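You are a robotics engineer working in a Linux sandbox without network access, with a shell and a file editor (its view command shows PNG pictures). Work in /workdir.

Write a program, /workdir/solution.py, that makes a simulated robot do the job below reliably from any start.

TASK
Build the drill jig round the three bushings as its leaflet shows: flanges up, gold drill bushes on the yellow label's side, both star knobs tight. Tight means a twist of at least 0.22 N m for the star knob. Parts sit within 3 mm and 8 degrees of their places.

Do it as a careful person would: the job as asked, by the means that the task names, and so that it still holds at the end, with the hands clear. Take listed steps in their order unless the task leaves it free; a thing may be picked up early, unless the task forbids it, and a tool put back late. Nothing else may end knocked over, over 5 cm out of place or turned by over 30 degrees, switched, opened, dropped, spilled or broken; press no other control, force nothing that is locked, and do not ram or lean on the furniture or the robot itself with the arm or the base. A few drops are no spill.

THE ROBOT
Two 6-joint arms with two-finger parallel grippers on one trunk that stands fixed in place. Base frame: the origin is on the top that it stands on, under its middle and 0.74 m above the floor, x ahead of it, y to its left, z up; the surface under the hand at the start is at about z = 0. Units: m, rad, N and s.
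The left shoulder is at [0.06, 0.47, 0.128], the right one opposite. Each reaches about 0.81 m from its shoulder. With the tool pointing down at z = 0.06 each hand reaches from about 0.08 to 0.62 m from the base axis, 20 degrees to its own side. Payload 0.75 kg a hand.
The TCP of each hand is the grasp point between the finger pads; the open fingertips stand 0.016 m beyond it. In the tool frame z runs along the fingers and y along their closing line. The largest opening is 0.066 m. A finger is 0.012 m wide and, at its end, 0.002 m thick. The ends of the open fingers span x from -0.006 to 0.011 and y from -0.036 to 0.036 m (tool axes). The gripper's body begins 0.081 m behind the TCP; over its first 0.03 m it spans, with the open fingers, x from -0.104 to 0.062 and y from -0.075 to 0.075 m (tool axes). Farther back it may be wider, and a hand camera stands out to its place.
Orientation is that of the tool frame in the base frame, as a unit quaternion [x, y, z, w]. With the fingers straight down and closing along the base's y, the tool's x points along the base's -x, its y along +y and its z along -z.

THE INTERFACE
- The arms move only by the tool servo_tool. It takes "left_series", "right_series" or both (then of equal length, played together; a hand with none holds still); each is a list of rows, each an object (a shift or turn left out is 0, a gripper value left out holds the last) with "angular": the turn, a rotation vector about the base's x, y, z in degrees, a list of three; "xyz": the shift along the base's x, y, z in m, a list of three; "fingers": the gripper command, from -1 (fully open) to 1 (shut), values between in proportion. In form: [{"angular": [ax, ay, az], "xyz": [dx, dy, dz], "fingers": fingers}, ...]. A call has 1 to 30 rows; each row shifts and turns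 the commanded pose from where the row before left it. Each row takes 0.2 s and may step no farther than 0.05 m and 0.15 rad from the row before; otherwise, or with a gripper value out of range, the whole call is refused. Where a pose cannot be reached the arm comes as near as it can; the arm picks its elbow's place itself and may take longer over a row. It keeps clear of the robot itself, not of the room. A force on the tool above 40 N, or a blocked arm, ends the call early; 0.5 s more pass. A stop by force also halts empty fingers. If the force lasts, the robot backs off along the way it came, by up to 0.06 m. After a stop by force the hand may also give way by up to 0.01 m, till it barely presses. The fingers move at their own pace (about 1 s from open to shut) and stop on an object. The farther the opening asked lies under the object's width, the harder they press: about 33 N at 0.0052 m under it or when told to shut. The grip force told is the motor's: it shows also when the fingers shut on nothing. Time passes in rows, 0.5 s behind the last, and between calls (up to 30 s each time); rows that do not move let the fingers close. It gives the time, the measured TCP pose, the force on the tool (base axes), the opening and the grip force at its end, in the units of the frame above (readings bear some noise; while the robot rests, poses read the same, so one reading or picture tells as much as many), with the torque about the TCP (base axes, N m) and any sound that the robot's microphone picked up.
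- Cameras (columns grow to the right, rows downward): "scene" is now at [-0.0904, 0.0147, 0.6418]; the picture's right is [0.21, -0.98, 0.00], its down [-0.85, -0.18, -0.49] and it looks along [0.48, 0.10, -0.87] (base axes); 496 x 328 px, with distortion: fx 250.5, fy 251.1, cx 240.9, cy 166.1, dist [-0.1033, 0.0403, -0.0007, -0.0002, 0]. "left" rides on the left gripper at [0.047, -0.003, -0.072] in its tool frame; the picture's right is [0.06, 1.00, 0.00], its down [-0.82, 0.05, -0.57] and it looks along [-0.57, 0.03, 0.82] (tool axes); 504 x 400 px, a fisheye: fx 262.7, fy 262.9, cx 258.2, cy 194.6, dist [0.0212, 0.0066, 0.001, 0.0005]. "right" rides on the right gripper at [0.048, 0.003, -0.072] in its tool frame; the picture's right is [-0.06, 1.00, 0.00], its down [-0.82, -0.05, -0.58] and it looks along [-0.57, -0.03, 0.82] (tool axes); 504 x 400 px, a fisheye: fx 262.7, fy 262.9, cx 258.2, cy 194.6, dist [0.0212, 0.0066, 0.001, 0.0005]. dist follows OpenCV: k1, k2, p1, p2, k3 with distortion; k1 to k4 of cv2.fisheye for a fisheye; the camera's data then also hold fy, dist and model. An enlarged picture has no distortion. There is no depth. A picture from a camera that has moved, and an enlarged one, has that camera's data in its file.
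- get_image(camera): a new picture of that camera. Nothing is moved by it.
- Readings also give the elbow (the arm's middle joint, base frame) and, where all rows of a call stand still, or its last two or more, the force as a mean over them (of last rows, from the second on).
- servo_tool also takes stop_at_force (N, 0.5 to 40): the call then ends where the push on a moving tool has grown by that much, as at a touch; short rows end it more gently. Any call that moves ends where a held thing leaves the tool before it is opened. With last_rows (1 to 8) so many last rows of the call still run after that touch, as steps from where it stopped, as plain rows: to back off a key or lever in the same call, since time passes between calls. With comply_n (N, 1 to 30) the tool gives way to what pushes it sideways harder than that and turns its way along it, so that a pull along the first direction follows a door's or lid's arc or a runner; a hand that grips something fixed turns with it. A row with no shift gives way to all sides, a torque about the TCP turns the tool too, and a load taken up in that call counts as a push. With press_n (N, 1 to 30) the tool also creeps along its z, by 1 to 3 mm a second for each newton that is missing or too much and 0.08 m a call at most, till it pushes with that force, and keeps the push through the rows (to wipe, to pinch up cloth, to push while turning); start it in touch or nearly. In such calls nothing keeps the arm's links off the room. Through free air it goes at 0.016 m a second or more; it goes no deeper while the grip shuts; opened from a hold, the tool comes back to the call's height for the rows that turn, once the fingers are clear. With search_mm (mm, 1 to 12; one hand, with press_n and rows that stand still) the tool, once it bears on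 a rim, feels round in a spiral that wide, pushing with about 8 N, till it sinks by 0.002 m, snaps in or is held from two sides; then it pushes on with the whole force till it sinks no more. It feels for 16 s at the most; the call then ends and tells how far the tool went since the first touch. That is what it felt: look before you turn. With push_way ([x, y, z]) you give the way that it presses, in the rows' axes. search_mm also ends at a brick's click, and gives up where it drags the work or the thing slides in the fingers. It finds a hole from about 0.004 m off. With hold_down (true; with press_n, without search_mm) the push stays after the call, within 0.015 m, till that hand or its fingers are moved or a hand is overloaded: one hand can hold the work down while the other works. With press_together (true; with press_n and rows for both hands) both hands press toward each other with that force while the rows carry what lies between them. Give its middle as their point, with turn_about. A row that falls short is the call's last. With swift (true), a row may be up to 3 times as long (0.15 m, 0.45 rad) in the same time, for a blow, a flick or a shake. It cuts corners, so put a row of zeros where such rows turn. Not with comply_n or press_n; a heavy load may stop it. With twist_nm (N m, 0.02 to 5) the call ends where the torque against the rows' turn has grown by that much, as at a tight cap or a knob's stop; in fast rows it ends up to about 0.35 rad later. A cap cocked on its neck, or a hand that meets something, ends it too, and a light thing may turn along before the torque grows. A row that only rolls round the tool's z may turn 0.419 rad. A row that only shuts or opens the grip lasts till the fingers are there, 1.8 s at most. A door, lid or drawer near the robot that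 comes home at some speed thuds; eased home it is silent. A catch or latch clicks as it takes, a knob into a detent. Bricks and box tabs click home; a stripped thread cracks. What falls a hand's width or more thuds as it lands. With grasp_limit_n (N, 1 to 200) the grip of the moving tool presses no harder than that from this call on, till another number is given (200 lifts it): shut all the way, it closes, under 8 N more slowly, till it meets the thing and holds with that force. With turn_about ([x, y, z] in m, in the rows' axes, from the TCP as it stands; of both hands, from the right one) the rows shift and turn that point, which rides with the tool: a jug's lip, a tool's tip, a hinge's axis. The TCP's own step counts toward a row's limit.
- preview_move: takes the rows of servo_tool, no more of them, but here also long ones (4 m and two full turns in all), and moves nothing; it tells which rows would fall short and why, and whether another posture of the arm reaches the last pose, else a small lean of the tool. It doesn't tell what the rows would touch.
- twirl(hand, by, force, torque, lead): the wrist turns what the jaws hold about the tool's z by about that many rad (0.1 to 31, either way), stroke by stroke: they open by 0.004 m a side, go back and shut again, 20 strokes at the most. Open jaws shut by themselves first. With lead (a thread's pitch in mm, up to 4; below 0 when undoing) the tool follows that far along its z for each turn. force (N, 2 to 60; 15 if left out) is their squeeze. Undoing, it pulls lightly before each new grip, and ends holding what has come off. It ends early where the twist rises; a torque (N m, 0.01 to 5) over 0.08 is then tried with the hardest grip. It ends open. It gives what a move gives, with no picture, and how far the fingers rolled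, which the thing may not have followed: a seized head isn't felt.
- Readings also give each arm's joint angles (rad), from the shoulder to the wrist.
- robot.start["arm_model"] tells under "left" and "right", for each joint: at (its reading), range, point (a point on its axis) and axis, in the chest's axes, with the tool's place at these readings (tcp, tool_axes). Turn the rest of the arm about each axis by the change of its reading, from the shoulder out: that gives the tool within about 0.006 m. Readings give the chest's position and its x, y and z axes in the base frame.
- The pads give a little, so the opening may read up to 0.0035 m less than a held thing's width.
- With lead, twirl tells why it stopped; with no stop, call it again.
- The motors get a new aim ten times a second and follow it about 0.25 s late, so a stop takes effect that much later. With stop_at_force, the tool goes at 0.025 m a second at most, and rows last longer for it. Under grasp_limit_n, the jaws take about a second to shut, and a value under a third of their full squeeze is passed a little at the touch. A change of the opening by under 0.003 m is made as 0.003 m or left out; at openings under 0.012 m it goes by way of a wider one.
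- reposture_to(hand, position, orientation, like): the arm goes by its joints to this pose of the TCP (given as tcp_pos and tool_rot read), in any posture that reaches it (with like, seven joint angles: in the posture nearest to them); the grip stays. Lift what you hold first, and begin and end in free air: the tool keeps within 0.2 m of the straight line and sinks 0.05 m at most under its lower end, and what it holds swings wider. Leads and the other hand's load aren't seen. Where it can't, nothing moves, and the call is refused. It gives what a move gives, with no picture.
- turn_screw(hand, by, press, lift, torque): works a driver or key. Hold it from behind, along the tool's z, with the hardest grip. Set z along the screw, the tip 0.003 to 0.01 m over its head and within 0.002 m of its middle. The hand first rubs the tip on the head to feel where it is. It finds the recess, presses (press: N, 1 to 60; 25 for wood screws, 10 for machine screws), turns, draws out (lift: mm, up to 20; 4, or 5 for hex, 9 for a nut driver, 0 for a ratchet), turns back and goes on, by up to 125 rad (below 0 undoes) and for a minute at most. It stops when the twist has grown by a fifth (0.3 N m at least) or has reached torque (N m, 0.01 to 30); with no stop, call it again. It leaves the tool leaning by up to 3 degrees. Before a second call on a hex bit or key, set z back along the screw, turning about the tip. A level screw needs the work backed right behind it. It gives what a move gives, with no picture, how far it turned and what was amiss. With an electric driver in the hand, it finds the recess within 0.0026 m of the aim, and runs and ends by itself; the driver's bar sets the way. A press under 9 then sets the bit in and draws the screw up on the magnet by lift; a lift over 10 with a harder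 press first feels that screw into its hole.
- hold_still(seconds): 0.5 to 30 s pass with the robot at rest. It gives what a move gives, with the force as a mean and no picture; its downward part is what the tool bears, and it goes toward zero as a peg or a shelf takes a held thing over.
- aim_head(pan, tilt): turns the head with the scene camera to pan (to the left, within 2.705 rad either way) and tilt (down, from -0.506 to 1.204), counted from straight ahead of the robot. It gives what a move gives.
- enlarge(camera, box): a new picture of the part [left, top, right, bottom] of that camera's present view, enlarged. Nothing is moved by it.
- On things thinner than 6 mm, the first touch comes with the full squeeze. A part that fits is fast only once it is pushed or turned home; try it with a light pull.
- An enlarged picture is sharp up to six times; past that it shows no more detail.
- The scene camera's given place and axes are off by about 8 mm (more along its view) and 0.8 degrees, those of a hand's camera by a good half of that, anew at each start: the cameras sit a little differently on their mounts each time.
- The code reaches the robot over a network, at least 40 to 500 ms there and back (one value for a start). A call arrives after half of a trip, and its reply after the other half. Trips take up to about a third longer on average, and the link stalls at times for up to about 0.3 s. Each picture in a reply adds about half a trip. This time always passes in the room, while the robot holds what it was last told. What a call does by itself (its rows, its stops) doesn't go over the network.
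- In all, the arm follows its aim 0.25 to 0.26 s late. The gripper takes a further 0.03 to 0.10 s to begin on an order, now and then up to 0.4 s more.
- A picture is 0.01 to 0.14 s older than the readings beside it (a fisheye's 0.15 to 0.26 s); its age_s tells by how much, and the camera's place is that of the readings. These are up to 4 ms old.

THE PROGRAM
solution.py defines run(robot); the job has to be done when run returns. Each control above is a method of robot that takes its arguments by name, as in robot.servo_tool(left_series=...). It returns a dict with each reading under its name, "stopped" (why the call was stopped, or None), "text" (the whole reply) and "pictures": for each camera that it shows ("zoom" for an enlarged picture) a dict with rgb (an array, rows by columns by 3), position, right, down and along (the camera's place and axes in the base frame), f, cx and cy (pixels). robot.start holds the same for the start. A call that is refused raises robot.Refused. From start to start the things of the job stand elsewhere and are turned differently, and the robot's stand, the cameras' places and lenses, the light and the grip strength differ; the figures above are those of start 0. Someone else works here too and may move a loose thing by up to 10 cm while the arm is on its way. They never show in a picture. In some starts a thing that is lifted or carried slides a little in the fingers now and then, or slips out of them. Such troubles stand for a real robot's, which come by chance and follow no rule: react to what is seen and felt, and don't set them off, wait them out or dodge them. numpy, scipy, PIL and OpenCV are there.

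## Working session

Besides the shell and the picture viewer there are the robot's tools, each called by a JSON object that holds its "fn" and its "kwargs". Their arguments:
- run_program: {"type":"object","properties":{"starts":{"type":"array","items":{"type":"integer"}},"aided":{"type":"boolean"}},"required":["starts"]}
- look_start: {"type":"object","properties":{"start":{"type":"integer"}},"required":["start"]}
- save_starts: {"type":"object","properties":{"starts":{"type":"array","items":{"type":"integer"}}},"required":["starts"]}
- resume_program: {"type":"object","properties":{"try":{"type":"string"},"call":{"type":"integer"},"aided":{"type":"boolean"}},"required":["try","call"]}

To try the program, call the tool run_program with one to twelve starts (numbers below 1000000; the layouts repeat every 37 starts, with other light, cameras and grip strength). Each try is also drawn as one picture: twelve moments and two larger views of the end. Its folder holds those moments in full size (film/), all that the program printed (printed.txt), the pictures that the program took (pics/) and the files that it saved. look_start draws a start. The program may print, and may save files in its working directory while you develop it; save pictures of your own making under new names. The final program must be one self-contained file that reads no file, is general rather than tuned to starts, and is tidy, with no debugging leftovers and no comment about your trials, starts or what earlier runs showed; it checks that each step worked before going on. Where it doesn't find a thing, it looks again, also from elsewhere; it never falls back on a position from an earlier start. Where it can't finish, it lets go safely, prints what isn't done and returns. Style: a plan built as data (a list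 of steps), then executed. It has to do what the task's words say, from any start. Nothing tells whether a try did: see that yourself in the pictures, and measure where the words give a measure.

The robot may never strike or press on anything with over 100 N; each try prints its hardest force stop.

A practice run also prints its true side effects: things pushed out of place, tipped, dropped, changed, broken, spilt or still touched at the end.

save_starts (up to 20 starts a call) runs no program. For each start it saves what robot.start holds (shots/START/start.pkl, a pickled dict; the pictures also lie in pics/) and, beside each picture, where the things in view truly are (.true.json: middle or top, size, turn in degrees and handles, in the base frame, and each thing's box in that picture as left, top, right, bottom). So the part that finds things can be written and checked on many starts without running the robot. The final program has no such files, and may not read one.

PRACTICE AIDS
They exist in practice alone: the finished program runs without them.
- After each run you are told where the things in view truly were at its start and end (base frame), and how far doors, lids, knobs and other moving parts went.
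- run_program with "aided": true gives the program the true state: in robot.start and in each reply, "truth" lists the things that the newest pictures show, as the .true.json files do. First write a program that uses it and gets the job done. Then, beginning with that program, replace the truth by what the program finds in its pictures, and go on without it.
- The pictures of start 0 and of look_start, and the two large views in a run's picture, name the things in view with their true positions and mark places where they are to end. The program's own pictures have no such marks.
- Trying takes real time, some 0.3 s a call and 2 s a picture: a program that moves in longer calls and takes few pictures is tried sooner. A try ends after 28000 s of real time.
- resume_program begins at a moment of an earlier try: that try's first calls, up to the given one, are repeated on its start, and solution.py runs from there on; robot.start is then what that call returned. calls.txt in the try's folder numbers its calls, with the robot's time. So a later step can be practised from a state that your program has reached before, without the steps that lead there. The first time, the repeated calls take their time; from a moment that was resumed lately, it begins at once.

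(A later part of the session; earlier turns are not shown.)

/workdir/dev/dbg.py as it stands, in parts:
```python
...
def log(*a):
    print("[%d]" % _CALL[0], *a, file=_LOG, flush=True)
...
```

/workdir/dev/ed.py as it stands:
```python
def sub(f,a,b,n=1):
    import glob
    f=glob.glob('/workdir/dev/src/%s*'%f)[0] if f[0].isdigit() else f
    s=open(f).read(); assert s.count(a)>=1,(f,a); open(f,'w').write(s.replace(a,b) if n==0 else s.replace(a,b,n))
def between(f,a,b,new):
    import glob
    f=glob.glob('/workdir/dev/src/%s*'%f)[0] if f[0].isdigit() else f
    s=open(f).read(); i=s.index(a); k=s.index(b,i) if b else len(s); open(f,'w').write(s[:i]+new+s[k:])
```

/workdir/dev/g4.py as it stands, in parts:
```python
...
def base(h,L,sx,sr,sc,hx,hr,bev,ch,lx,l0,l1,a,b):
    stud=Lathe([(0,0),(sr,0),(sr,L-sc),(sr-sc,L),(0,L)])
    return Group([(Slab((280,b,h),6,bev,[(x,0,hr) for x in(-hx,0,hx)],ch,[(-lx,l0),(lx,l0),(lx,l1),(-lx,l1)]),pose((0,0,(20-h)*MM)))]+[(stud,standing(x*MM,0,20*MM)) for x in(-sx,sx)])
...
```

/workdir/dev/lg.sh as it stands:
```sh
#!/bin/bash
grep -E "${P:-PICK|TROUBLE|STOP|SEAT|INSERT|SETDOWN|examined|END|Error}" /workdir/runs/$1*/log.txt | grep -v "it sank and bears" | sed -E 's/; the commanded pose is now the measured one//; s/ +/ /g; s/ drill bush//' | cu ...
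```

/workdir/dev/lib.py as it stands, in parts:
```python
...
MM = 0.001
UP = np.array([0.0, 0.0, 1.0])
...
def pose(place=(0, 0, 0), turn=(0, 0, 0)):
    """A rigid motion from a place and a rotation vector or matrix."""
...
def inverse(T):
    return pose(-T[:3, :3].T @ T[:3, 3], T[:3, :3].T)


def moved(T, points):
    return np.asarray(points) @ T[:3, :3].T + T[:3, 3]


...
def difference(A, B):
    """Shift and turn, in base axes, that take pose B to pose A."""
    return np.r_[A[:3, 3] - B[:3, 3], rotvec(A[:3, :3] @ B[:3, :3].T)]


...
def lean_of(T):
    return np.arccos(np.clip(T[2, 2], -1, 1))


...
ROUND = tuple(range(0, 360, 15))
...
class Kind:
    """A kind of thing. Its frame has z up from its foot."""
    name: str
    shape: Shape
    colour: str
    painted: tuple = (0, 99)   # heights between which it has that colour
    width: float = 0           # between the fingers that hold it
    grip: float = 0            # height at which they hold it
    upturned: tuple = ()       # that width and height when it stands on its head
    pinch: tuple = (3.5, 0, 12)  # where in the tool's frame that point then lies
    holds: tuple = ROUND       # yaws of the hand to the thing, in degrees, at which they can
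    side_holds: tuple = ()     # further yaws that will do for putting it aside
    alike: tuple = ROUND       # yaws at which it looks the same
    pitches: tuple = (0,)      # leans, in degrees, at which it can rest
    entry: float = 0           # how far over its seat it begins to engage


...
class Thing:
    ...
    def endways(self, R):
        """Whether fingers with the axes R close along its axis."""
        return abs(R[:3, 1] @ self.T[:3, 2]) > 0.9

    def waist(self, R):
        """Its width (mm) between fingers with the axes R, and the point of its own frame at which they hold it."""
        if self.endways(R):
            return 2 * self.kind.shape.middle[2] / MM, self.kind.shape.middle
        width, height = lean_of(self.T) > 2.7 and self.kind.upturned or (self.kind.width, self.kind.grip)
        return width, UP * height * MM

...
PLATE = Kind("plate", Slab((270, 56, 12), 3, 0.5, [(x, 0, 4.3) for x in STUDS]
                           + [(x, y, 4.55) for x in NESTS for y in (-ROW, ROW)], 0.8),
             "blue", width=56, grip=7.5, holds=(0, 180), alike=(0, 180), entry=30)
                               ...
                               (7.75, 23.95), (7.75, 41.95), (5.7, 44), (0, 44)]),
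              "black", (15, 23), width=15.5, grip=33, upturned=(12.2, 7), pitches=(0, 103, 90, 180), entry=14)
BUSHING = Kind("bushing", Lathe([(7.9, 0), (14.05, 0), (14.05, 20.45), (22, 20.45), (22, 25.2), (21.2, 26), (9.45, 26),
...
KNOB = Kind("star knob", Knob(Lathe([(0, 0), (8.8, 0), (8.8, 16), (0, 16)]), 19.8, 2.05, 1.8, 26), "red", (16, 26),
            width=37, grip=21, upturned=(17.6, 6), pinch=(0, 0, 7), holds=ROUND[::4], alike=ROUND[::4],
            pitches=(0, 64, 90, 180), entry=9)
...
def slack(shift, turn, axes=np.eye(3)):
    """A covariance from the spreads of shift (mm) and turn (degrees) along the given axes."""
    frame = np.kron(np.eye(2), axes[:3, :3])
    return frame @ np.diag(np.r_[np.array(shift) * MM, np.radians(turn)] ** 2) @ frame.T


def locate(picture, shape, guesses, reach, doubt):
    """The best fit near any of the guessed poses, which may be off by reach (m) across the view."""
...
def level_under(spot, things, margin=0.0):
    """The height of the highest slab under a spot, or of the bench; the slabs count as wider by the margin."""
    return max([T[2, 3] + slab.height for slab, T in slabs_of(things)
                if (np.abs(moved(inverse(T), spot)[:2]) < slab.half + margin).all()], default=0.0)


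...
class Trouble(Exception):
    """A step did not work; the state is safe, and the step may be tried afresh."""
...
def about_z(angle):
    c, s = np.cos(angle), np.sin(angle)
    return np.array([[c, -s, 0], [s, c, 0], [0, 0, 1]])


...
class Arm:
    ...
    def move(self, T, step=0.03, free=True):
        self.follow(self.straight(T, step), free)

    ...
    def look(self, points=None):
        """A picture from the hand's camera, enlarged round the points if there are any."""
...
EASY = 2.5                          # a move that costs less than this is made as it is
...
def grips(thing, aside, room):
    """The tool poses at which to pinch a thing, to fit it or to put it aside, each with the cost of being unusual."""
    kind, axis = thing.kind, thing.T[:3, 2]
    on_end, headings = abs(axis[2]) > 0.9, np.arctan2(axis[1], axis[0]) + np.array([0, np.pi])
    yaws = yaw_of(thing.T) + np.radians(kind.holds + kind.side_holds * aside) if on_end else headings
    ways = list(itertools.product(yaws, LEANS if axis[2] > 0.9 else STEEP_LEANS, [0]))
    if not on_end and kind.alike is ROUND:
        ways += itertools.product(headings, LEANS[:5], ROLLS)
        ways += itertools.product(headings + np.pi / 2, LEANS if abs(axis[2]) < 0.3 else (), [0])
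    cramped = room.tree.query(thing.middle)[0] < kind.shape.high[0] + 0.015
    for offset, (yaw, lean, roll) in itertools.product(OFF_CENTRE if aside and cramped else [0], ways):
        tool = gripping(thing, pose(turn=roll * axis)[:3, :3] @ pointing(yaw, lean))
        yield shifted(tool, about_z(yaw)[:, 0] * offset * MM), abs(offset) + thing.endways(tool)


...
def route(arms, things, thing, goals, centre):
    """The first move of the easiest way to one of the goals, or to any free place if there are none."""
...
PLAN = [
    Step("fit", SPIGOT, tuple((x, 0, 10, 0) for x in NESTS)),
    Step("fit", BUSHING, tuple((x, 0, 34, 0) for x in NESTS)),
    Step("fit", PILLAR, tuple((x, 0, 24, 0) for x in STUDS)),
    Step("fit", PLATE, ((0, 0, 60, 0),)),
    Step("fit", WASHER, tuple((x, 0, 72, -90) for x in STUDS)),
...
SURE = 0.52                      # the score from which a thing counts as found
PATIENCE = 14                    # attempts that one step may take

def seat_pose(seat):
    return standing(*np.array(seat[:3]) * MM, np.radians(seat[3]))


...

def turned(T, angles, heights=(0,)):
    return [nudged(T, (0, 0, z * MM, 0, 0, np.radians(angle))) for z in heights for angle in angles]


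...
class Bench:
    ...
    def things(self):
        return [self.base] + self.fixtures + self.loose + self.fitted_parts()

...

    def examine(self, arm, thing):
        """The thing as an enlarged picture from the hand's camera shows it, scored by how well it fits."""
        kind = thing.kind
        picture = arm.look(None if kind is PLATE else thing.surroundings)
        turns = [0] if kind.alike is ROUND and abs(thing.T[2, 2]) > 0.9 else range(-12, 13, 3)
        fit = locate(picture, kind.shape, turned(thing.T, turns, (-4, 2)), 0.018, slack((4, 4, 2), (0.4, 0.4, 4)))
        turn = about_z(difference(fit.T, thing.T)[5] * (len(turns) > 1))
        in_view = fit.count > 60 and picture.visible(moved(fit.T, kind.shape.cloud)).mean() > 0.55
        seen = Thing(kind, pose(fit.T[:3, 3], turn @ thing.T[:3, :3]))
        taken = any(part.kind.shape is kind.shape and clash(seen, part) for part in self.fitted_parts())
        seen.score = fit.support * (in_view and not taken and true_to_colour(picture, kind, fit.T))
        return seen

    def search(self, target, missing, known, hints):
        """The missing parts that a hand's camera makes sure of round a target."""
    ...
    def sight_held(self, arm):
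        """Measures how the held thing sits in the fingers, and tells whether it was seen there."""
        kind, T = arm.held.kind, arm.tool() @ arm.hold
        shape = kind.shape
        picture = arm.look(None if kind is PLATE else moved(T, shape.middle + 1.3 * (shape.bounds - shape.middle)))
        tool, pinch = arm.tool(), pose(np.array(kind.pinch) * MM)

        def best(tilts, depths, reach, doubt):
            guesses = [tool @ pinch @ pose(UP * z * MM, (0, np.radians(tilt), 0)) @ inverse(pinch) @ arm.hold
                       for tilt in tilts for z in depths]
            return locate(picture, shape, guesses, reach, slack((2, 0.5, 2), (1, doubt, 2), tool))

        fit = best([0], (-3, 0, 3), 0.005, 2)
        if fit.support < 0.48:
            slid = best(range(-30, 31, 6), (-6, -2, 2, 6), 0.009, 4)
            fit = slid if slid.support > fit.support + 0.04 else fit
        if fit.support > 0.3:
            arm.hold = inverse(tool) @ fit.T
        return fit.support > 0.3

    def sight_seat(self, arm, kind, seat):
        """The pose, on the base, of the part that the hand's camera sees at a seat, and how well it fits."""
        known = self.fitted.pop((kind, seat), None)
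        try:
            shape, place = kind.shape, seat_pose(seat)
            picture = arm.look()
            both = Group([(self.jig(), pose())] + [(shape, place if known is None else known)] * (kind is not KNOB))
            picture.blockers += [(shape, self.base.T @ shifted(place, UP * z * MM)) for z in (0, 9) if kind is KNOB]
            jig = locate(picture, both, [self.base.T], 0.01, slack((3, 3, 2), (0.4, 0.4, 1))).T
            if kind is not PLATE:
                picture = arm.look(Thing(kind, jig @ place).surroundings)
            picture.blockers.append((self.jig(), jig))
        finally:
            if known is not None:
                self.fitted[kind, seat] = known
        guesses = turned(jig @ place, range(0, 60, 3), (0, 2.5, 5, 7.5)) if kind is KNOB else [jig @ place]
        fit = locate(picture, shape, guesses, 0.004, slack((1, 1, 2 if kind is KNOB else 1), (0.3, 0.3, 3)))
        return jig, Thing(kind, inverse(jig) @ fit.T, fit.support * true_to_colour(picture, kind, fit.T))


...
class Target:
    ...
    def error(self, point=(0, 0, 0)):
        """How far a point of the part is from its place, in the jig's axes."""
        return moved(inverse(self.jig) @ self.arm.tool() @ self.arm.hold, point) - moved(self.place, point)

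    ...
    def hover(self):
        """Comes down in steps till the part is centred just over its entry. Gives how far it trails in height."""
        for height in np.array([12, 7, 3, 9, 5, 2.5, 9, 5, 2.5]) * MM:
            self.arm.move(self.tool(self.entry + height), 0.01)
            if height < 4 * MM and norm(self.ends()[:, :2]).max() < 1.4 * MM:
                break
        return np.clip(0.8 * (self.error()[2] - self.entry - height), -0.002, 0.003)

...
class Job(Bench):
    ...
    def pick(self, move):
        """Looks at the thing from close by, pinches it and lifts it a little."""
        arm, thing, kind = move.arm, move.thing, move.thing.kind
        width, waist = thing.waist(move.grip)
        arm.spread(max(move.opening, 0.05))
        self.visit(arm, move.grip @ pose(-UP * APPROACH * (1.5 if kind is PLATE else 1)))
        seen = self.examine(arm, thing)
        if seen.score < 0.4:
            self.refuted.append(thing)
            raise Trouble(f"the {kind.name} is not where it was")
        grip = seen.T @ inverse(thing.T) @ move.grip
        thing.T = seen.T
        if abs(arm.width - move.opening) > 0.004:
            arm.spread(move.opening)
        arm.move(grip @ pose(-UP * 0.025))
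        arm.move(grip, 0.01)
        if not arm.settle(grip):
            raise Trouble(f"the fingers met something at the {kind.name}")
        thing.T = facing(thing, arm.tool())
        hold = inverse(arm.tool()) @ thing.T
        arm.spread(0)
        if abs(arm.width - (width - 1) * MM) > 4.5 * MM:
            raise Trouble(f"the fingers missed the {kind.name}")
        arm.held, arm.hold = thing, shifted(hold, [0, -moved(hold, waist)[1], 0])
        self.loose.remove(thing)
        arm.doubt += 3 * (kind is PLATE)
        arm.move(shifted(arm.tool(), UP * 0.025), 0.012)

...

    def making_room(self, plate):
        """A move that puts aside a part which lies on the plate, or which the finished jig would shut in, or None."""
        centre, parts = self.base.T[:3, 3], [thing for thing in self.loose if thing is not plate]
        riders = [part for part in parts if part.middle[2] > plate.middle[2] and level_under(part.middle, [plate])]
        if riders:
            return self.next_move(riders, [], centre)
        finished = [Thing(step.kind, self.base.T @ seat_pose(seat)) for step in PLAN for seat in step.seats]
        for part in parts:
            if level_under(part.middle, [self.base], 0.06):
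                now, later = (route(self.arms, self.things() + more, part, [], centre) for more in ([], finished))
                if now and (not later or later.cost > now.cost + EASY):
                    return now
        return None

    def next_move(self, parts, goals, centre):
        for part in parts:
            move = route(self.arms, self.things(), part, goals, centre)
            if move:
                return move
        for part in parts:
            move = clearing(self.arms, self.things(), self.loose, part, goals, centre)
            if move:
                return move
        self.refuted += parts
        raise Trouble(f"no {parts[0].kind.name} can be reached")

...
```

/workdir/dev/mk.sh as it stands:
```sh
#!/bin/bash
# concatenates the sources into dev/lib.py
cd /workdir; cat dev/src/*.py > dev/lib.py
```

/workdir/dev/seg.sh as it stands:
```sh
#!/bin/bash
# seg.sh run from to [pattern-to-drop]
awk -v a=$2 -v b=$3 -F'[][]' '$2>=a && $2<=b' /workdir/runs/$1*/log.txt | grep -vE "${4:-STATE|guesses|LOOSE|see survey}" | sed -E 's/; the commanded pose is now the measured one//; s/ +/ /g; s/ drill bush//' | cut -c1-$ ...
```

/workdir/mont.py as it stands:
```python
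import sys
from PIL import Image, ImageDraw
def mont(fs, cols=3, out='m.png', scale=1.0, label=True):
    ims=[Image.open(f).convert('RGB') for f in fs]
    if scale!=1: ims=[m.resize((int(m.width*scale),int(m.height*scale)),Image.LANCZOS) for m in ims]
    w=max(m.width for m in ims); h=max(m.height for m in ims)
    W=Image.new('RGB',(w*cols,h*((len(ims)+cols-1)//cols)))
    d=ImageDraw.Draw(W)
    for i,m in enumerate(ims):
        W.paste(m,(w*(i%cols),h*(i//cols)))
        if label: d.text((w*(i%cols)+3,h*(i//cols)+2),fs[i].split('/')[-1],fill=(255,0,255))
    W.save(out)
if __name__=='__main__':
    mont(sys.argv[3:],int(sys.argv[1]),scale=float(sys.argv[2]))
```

```bash
cd /workdir/dev; N=300 P="PICK|TROUBLE|examined|SETDOWN|spread 0.0|hold " W=110 ./lg.sh 048_start28 | sed -n '5,62p'
```

```text
[78] PICK t=181 right spigot at [458. -98. 22.] pitch 0 lean 0.25 yaw -165 -> [333. 80. 10.] cost 1.92 open 32
[82] examined spigot [458. -96. 22.] 0 0.60 -> 0.81
[86] spread 0.0 -> 14.3 32.6
[87] TROUBLE the right arm was stopped in row 6 (right hand): the held thing left the tool
[108] examined spigot [ 409. -113. 13.] 103 0.48 -> 0.62
[109] examined spigot [ 409. -113. 13.] 103 0.48 -> 0.63
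[110] examined spigot [ 409. -113. 13.] 103 0.47 -> 0.58
[110] PICK t=255 right spigot at [ 500. -227. 22.] pitch 0 lean 0.25 yaw -165 -> [333. 80. 10.] cost 2.00 open
[115] examined spigot [ 500. -224. 22.] 0 0.59 -> 0.80
[119] spread 0.0 -> 14.3 33.1
[124] hold [ 2.85 0.24 10.15] axis [-14.26 -0.47] 
[136] PICK t=304 right spigot at [ 409. -113. 13.] pitch 103 lean 0.00 yaw -160 -> [115. 65. 17.] cost 1.64 op
[141] examined spigot [ 409. -112. 13.] 103 0.63 -> 0.67
[145] spread 0.0 -> 19.5 33.3
[145] TROUBLE the fingers missed the spigot
[164] examined spigot [ 409. -112. 13.] 103 0.49 -> 0.62
[165] examined spigot [ 409. -112. 13.] 103 0.47 -> 0.59
[165] PICK t=398 right spigot at [ 409. -112. 13.] pitch 103 lean 0.30 yaw 18 -> [115. 65. 17.] cost 1.73 open
[169] examined spigot [ 410. -111. 12.] 103 0.62 -> 0.64
[173] spread 0.0 -> 20.4 33.1
[173] TROUBLE the fingers missed the spigot
[193] examined spigot [ 409. -113. 13.] 103 0.48 -> 0.64
[194] examined spigot [ 409. -113. 12.] 103 0.45 -> 0.65
[194] PICK t=501 right spigot at [ 409. -113. 12.] pitch 103 lean 0.00 yaw -72 -> [115. 65. 17.] cost 2.19 ope
[199] examined spigot [ 410. -112. 13.] 103 0.65 -> 0.62
[202] spread 0.0 -> 43.3 32.7
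[203] SETDOWN
[204] TROUBLE the right arm was stopped in row 5 (right hand): the held thing left the tool
[223] examined spigot [479. -90. 14.] 103 0.48 -> 0.59
[224] examined spigot [479. -90. 14.] 103 0.34 -> 0.59
[225] examined spigot [477. -89. 10.] 90 0.33 -> 0.26
[225] PICK t=597 right spigot at [479. -90. 14.] pitch 103 lean 0.00 yaw 19 -> [115. 65. 17.] cost 2.76 open 3
[229] examined spigot [479. -89. 13.] 103 0.59 -> 0.61
[233] spread 0.0 -> 14.3 32.7
[234] SETDOWN
[237] hold [ 5.35 0.26 10.85] axis [-55.92 -0.15] 
[244] PICK t=662 left spigot at [99. 81. 12.] pitch 103 lean -0.72 yaw -45 -> [100. 180. 0.] cost 6.95 open 32
[253] examined spigot [97. 77. 13.] 103 0.59 -> 0.83
[258] spread 0.0 -> 14.3 32.9
[259] SETDOWN
[263] hold [ 2.6 0.17 13.53] axis [-50.53 0.29] 
[270] PICK t=729 left spigot at [101. 179. 22.] pitch 0 lean 0.00 yaw 135 -> [334. 142. 10.] cost 0.42 open 32
[275] examined spigot [103. 182. 23.] 0 0.59 -> 0.95
[279] spread 0.0 -> 14.1 32.7
[281] TROUBLE the left arm was stopped in row 4 (left hand): the held thing left the tool
[296] PICK t=762 left spigot at [ 40. 118. 12.] pitch 103 lean 0.94 yaw 47 -> [100. 180. 0.] cost 7.31 open 32
[302] examined spigot [ 43. 116. 12.] 103 0.57 -> 0.87
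[306] spread 0.0 -> 14.3 33.2
[307] TROUBLE the left arm was stopped in row 6 (left hand): the held thing left the tool
[325] PICK t=835 left spigot at [ 55. 114. 12.] pitch 103 lean 0.94 yaw 59 -> [100. 180. 0.] cost 8.95 open 32
[331] examined spigot [ 57. 111. 13.] 103 0.57 -> 0.85
[335] spread 0.0 -> 13.9 33.1
[336] SETDOWN
[340] hold [ 2.42 0.22 11.78] axis [43.64 -0.11] 
[346] PICK t=910 left spigot at [100. 178. 22.] pitch 0 lean 0.00 yaw 90 -> [334. 142. 10.] cost 0.37 open 32
[352] examined spigot [ 99. 180. 23.] 0 0.57 -> 0.94
[356] spread 0.0 -> 14.3 32.5
[361] hold [ 3.51 0.17 11.79] axis [-0.3 -0.48] 
```

```bash
cd /workdir/dev; ./seg.sh 048_start26 165 175 affirm | cut -c1-140; ./seg.sh 048_start26 80 86 affirm | cut -c1-140;  N=300 P="PICK|TROUBLE|examined|SETDOWN|spread 0.0|hold " W=110 ./lg.sh 046_start21 | grep -A22 "^.640. PICK"
```

```text
[165] see sight_seat sup 0.77 n 498 d [ 0.05 -0.39 -0.28] [-0.04 -0.17 0.04]
[165] SEAT spigot 0.77 [ 0.38 0.05 -0.28] 0.0
[165] STATE
[165] PICK t=357 right spigot at [ 239. -457. 16.] pitch 103 lean 0.21 yaw -154 -> [115. 65. 17.] cost 2.17 open 32
[166] spread 50.0 -> 50.1 0.0
[170] move z 80.4 err [ 0.28 1.03 -1.13] [0.07 0.56 0.14] F [ 1. -1. 3.]
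[171] see examine sup 0.57 n 353 d [ 2.9 0.16 -3.38] [ 0.11 -0.16 12.28]
[171] examined spigot [ 242. -457. 14.] 103 0.65 -> 0.57
[172] spread 31.5 -> 31.2 0.1
[173] move z 47.5 err [ 0.13 -0.1 -0.27] [0.1 0.35 0.27] F [ 1. -2. 3.]
[174] move z 24.9 err [-0.29 -0.27 -0.19] [-0.22 -0.16 0.07] F [-0. -2. 9.]
[175] spread 0.0 -> 19.8 33.1
[175] TROUBLE the fingers missed the spigot
[81] move z 105.1 err [-0.82 0.96 -0.7 ] [-0.25 0.31 -0.28] F [ 1. -1. 3.]
[82] see examine sup 0.86 n 511 d [2.46 0.34 0.12] [-0.27 -0.01 0.07]
[82] examined spigot [ 309. -406. 24.] 0 0.59 -> 0.86
[83] spread 31.5 -> 31.2 0.1
[84] move z 72.2 err [ 0. 0.24 -0.53] [0.04 0.39 0.04] F [1. 1. 2.]
[85] move z 47.2 err [-0.29 -0.15 -0.27] [0.03 0.01 0.13] F [ 1. -0. 2.]
[86] spread 0.0 -> 0.0 24.2
[86] TROUBLE the fingers missed the spigot
[640] PICK t=1147 left black at [139. 77. 10.] pitch 0 lean 0.00 yaw 60 -> [350. 143. 61.] cost 0.29 open 31
[644] examined black [142. 80. 11.] 0 0.75 -> 0.70
[648] spread 0.0 -> 13.4 23.0
[653] hold [ 3.08 0.2 11.38] axis [-0.15 -0.13] 
[667] hold [ 3.08 0.2 11.38] axis [-0.15 -0.13] 
[667] TROUBLE the black was not seen in the fingers
[668] SETDOWN
[671] hold [ 3.08 0.2 11.38] axis [-0.15 -0.13] 
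[698] examined black [143. 98. 7.] 0 0.57 -> 0.00
[699] examined black [143. 100. 13.] 0 0.57 -> 0.00
[700] examined black [143. 98. 13.] 180 0.57 -> 0.00
[701] examined black [144. 93. 9.] 90 0.56 -> 0.77
[705] examined black [410. 153. 14.] 180 0.60 -> 0.78
[705] PICK t=1251 right black at [ 457. -290. 11.] pitch 0 lean 0.25 yaw -150 -> [350. 19. 61.] cost 0.72 open
[712] examined black [ 459. -286. 9.] 0 0.70 -> 0.74
[716] spread 0.0 -> 13.7 23.2
[721] hold [ 3.38 0.32 11.43] axis [-14.41 0.07] 
[733] PICK t=1297 left black at [410. 153. 14.] pitch 180 lean 0.94 yaw 60 -> [393. 393. 7.] cost 5.46 open 31
[740] examined black [413. 156. 11.] 180 0.78 -> 0.43
[744] spread 0.0 -> 13.7 23.0
[745] SETDOWN
[748] hold [ 2.71 0.11 15.45] axis [46.43 0.17] 
[754] PICK t=1367 left black at [401. 400. 8.] pitch 90 lean -0.65 yaw -135 -> [400. 400. 0.] cost 4.85 open 3
```

```bash
cd /workdir/dev; ./seg.sh 046_start21 648 680 affirm | cut -c1-150; grep "LOOSE" ../runs/046_start21/log.txt | head -1 | grep -oE "black [^;]*"; python3 /workdir/mont.py 3 1 ../runs/048_start28/o0141.jpg ../runs/048_start28/o0169.jpg ../runs/048_start26/o0171.jpg ../runs/048_start28/o0229.jpg ../runs/048_start28/o0253.jpg ../runs/046_start21/o0667.jpg
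```

```text
[648] spread 0.0 -> 13.4 23.0
[649] move z 54.4 err [0.34 0.22 0.1 ] [-0.38 0.03 0.22] F [-0. 0. -4.]
[652] see sight_jig sup 0.70 n 571 d [ 0.49 -0.05 0.29] [ 0.09 0.01 -0.2 ]
[653] see best sup 0.38 n 248 d [ 0.26 -0. -0. ] [ 0.32 -0.24 -0.01]
[653] see best sup 0.38 n 248 d [ 0.26 -0.04 1.97] [ 0.32 -0.24 -0.01]
[653] hold [ 3.08 0.2 11.38] axis [-0.15 -0.13] 
[654] move z 121.3 err [ 0.53 -1. 1.81] [-0.35 -0.05 0.09] F [ 0. -1. 6.]
[655] see sight_jig sup 0.68 n 679 d [-0.36 -0.25 0.21] [-0.02 0.08 0.02]
[656] move z 113.0 err [-1.53 -5.04 7.24] [-0.85 -0.56 -0.19] F [ 0. -3. 15.]
[657] move z 108.0 err [-1.51 -5.97 9.34] [-1.31 -0.76 -0.34] F [-2. -5. 18.]
[658] move z 104.0 err [-1.44 -5.93 10.63] [-1.54 -0.77 -0.4 ] F [-3. -4. 19.]
[659] move z 110.0 err [-1.47 -3.2 4.79] [-0.92 -0.37 0.08] F [-7. 2. 15.]
[660] move z 106.0 err [ 0.18 -3.28 8.3 ] [-1. -0.7 0.05] F [-3. -5. 20.]
[661] move z 103.5 err [ 0.06 -1.33 7.44] [-0.65 -0.41 0.06] F [-3. -4. 22.]
[662] move z 93.0 err [ 6.99 -2.26 16.38] [-1.53 -1.72 0.16] F [-0. -3. 39.]
[662] PRESS from at [-59.79 25.09 80.54] tilt [-1.54 -1.65] yaw -14.9 F [-0. -3. 39.]
[663] servo_tool STOP: stopped in row 4 (left hand): it sank and bears again, or is held from two sides ['the left tool went since the first touch: [0
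[663] PRESS 10 {'search_mm': 5} at [-60.57 31.24 59.75] tilt [1.92 1.02] yaw -14.6 F [1. 1. 5.]
[663] INSERT False [-62. 18. 61.] at [-60.57 31.24 59.75] tilt [1.92 1.02] yaw -14.6 F [1. 1. 5.]
[666] see sight_jig sup 0.73 n 677 d [-0.01 -0.05 0.71] [0.04 0.1 0. ]
[667] see best sup 0.11 n 60 d [ 1.49 -0.45 -0.74] [-0.38 0.21 0.01]
[667] see best sup 0.17 n 100 d [ 0.9 -1.56 13.66] [ 9.24 -2.32 -0.24]
[667] hold [ 3.08 0.2 11.38] axis [-0.15 -0.13] 
[667] TROUBLE the black was not seen in the fingers
[668] SETDOWN
[671] see best sup 0.07 n 37 d [-2.13 -0.49 -3.03] [ 1.01 -0.7 -0.01]
[671] see best sup 0.07 n 40 d [-4.86 -8.11 3.75] [-18.45 11.05 -0.2 ]
[671] hold [ 3.08 0.2 11.38] axis [-0.15 -0.13] 
[672] move z 49.8 err [ 0.57 2.01 -4.79] [ 0.59 0.05 -0.43] F [ 0. -0. 2.]
[673] move z 36.8 err [ 0.96 0.27 -1.57] [ 0.4 0.01 -0.2 ] F [ 0. -1. 1.]
[674] move z 27.8 err [ 0.82 0.87 -0.94] [ 0.25 -0.01 0.14] F [ 0. -1. 2.]
[675] move z 23.8 err [ 0.77 0.76 -0.64] [ 0.22 -0.04 0.17] F [ 0. -0. 2.]
[676] move z 19.8 err [ 0.72 0.89 -0.45] [ 0.23 -0.04 0.16] F [ 1. -1. 2.]
[676] release at [ 0.55 -189.85 -9.56] tilt [ 0.23 -0.04] yaw -29.8 F [ 1. -1. 2.]
[677] spread 23.8 -> 23.8 0.0
[678] move z 38.2 err [-0.51 0.97 -0.41] [ 0.07 0.06 -0.04] F [-0. 0. -4.]
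[680] spread 35.8 -> 35.8 0.1
black [252. 106.  23.] 0 0.75
black [266. 148.  10.] 0 0.73
black [ 457. -290.   11.] 0 0.68
```

View /workdir/dev/m.png

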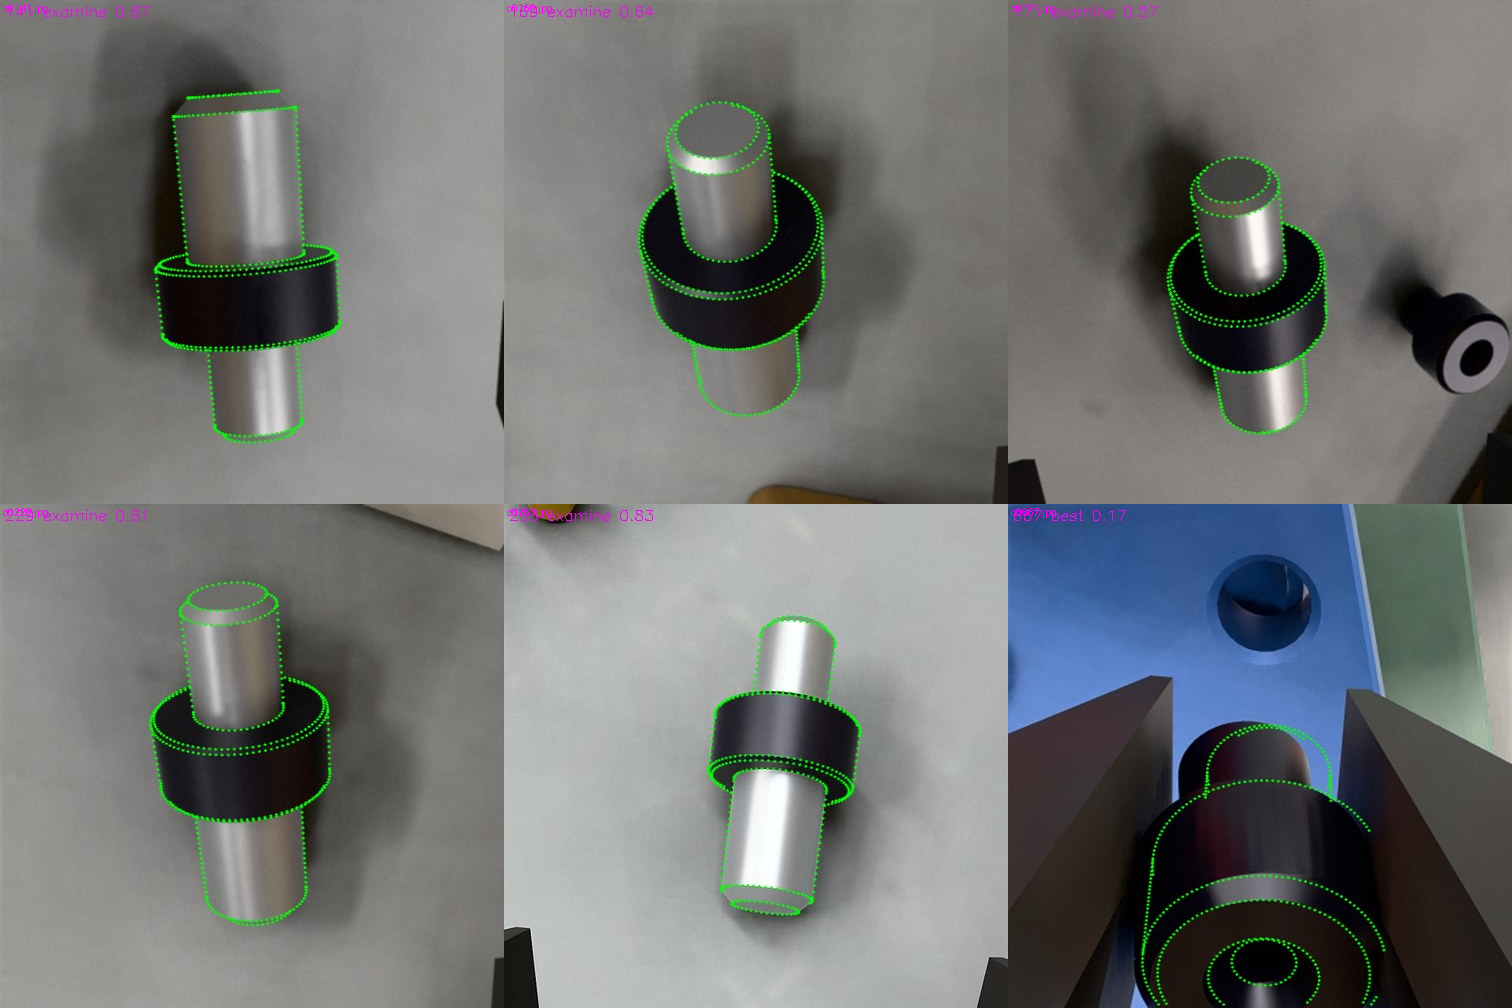

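```bash
cd /workdir/dev; cat > e.py <<'EOF'
from ed import *
# lying waist
sub('25', "    upturned: tuple = ()       # that width and height when it stands on its head\n",
 "    lying: tuple = ()          # that width and height when it lies on its side\n    upturned: tuple = ()       # and when it stands on its head\n")
sub('25', "        width, height = lean_of(self.T) > 2.7 and self.kind.upturned or (self.kind.width, self.kind.grip)\n",
 "        other = () if self.upright else self.kind.upturned if lean_of(self.T) > 2.7 else self.kind.lying\n        width, height = other or (self.kind.width, self.kind.grip)\n")
sub('25', '''width=15.5, grip=33, upturned=(12.2, 7), pitches=(0, 103, 90, 180), entry=14)''', '''width=15.5, grip=33, lying=(15.5, 37), upturned=(12.2, 7),
              pitches=(0, 103, 90, 180), entry=14)''')
sub('50', "abs(offset) + thing.endways(tool)", "abs(offset) + 3 * thing.endways(tool)")
# reversed hypotheses
sub('60', '''def turned(T, angles, heights=(0,)):''', '''def reversed_pose(kind, T):
    """The pose of a thing that takes up the same room, but with its ends swapped."""
    middle = moved(T, kind.shape.middle)
    return pose(middle, np.pi * (T[:3, 1] if abs(T[2, 2]) > 0.9 else UP)) @ pose(-middle) @ T


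def turned(T, angles, heights=(0,)):''')
between('60', "    def examine(self, arm, thing):", "        in_view = fit.count", '''    def examine(self, arm, thing):
        """The thing, either way round, as an enlarged picture from the hand shows it, scored by how well it fits."""
        kind = thing.kind
        picture = arm.look(None if kind is PLATE else thing.surroundings)
        turns = [0] if kind.alike is ROUND and abs(thing.T[2, 2]) > 0.9 else range(-12, 13, 3)
        fits = [(locate(picture, kind.shape, turned(T, turns, (-4, 2)), 0.018, slack((4, 4, 2), (0.4, 0.4, 4))), T)
                for T in [thing.T] + [reversed_pose(kind, thing.T)] * (180 in kind.pitches)]
        fit, T = max(fits, key=lambda result: result[0].support)
        turn = about_z(difference(fit.T, T)[5] * (len(turns) > 1))
''')
sub('60', "turn @ thing.T[:3, :3]))", "turn @ T[:3, :3]))")
sub('60', '''        if seen.score < 0.4:
            self.refuted.append(thing)
            raise Trouble(f"the {kind.name} is not where it was")''', '''        if seen.score < 0.4 or seen.T[:3, 2] @ thing.T[:3, 2] < 0:
            self.refuted.append(thing)
            raise Trouble(f"the {kind.name} does not lie as expected")''')
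between('60', "        guesses = turned(jig @ place, range(0, 60, 3)", "        return jig, Thing(kind, inverse(jig)", '''        options = [turned(jig @ place, range(0, 60, 3), (0, 2.5, 5, 7.5)) if kind is KNOB else [jig @ place]]
        if kind.upturned and kind is not KNOB:
            options.append(turned(reversed_pose(kind, jig @ place), [0], (0, kind.entry)))
        doubt = slack((1, 1, 2 if kind is KNOB else 1), (0.3, 0.3, 3))
        fit = max([locate(picture, shape, guesses, 0.004, doubt) for guesses in options], key=lambda fit: fit.support)
''')
sub('60', "slid = best(range(-30, 31, 6), (-6, -2, 2, 6), 0.009, 4)", "slid = best(range(-30, 31, 6), range(-14, 7, 4), 0.009, 4)")
sub('60', '''        return np.clip(0.8 * (self.error()[2] - self.entry - height), -0.002, 0.003)''', '''        lag = self.error()[2] - self.entry - height
        if lag > 6 * MM:
            raise Trouble("the hand met something over the jig")
        return np.clip(0.8 * lag, -0.002, 0.003)''')
between('60', "    def making_room(self, plate):", "    def next_move(", '''    def making_room(self, plate):
        """A move that puts aside a part which is on or at the plate, or which the finished jig would shut in."""
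        def aside(part, more=()):
            return route(self.arms, self.things() + list(more), part, [], self.base.T[:3, 3])

        finished = [Thing(step.kind, self.base.T @ seat_pose(seat)) for step in PLAN for seat in step.seats]
        for part in (thing for thing in self.loose if thing is not plate):
            rides = level_under(part.middle, [plate], 0.012)
            if (rides or level_under(part.middle, [self.base], 0.06)) and (move := aside(part)):
                later = None if rides else aside(part, finished)
                if not later or later.cost > move.cost + EASY:
                    return move
        return None

''')
sub('60', "PATIENCE = 14 ", "PATIENCE = 20 ")
EOF
python3 e.py; bash mk.sh; cat > h1.py <<'EOF'
import re,glob,numpy as np
out=[]
for f in glob.glob('/workdir/runs/04[4-8]*/log.txt'):
    L=open(f).read().split('\n')
    for k,l in enumerate(L):
        if 'see sight_jig' in l and k+2<len(L) and 'move z' in L[k+1] and 'move z' in L[k+2]:
            zs=[]
            for x in L[k+1:k+12]:
                m=re.search(r'move z ([\d.]+) err \[([^\]]*)\]',x)
                if not m: break
                zs.append((float(m[1]),float(m[2].split()[2])))
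            i=next((i for i in range(2,len(zs)-1) if zs[i][0]-zs[i+1][0]>8),None)
            if i: out.append((zs[i][1],f[14:25],l[:6]))
out.sort(); print(len(out),np.percentile([o[0] for o in out],[1,10,50,90,99]),out[-8:])
EOF
python3 h1.py
```

```text
290 [-2.6977 -1.042   0.245   1.401   3.3777] [(2.21, '046_start23', '[92]  '), (2.3, '048_start28', '[596] '), (2.86, '044_start89', '[197] '), (3.22, '046_start25', '[248] '), (3.37, '044_start92', '[93]  '), (3.44, '048_start27', '[197] '), (3.55, '044_start90', '[254] '), (7.44, '046_start21', '[655] ')]
```

```bash
cd /workdir/dev; ls; ls ../runs | tail -20; wc -l src/*; cat build.py; cat mk.sh
```

```text
a.txt
a1.py
a2.py
a3.py
a4.py
b.txt
base0.py
build.py
c1.py
cache_1.pkl
cache_11.pkl
cache_12.pkl
cache_13.pkl
cache_14.pkl
cache_17.pkl
cache_4.pkl
cache_5.pkl
cache_6.pkl
cache_8.pkl
d1.py
dbg.py
e.py
ed.py
extra_plate.py
extra_plate2.py
f1.py
f2.py
g1.py
g2.py
g3.py
g4.py
h1.py
i1.py
k1.py
k2.py
k3.py
k4.py
k5.py
k6.py
k7.py
k8.py
k9.py
kin0.py
l1.py
l2.py
lg.sh
lib.py
m.png
m1.py
m2.py
m3.py
m4.py
mk.sh
mos.py
p1.py
p2.py
p2.txt
poses005.pkl
prof.py
q1.py
q2.py
r1.py
r2.py
r3.py
r4.py
r5.py
r6.py
s1.py
s2.py
s3.py
s4.py
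s5.py
s6.py
s7.py
seg.sh
sm.sh
src
t1.py
util.py
v1.py
v2.py
vis0.py
w1.py
w2.py
x1.py
044_start10
044_start75
044_start77
044_start89
044_start90
044_start92
045_start10
046_start20
046_start21
046_start22
046_start23
046_start24
046_start25
047_start23
048_start26
048_start27
048_start28
048_start29
048_start30
048_start31
    81 src/10_geometry.py
   216 src/20_shapes.py
   137 src/25_parts.py
   186 src/30_vision.py
   217 src/35_survey.py
   314 src/40_arm.py
    69 src/45_calibration.py
   219 src/50_planner.py
   679 src/60_job.py
  2118 total
#!/usr/bin/env python3
# builds solution.py with the debug hooks; optional: run folder and call number to resume from
import sys,glob,pickle,os
open('/workdir/solution.py','w').write('def run(robot): print("BUILD FAILED")\n')
os.system('bash /workdir/dev/mk.sh')
s=open('/workdir/dev/lib.py').read()+open('/workdir/dev/dbg.py').read()
res=None
if len(sys.argv)>2:
    d=glob.glob('/workdir/runs/'+sys.argv[1]+'*')[0]; n=int(sys.argv[2])
    import json,numpy as np
    st0=pickle.load(open('/workdir/shots/1/start.pkl','rb'))
    pics={}
    for h in('left','right'):
        p=json.load(open(sorted(glob.glob('/workdir/runs/*_'+d.split('_')[-1]+'/pics/000_%s.json'%h))[-1])); p['rgb']=np.zeros((400,504,3),np.uint8)[:1,:1].repeat(400,0).repeat(504,1); pics[h]=p
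    res=(open(d+'/st%04d.pkl'%n,'rb').read().hex(),pickle.dumps({'pictures':pics,'arm_model':st0['arm_model']}).hex(),n)
s+='\nRESUME = %r\n'%(res,)
if os.path.exists('/workdir/dev/extra.py'): s+=open('/workdir/dev/extra.py').read()
open('/workdir/solution.py','w').write(s); compile(s,'s','exec')
#!/bin/bash
# concatenates the sources into dev/lib.py
cd /workdir; cat dev/src/*.py > dev/lib.py
```

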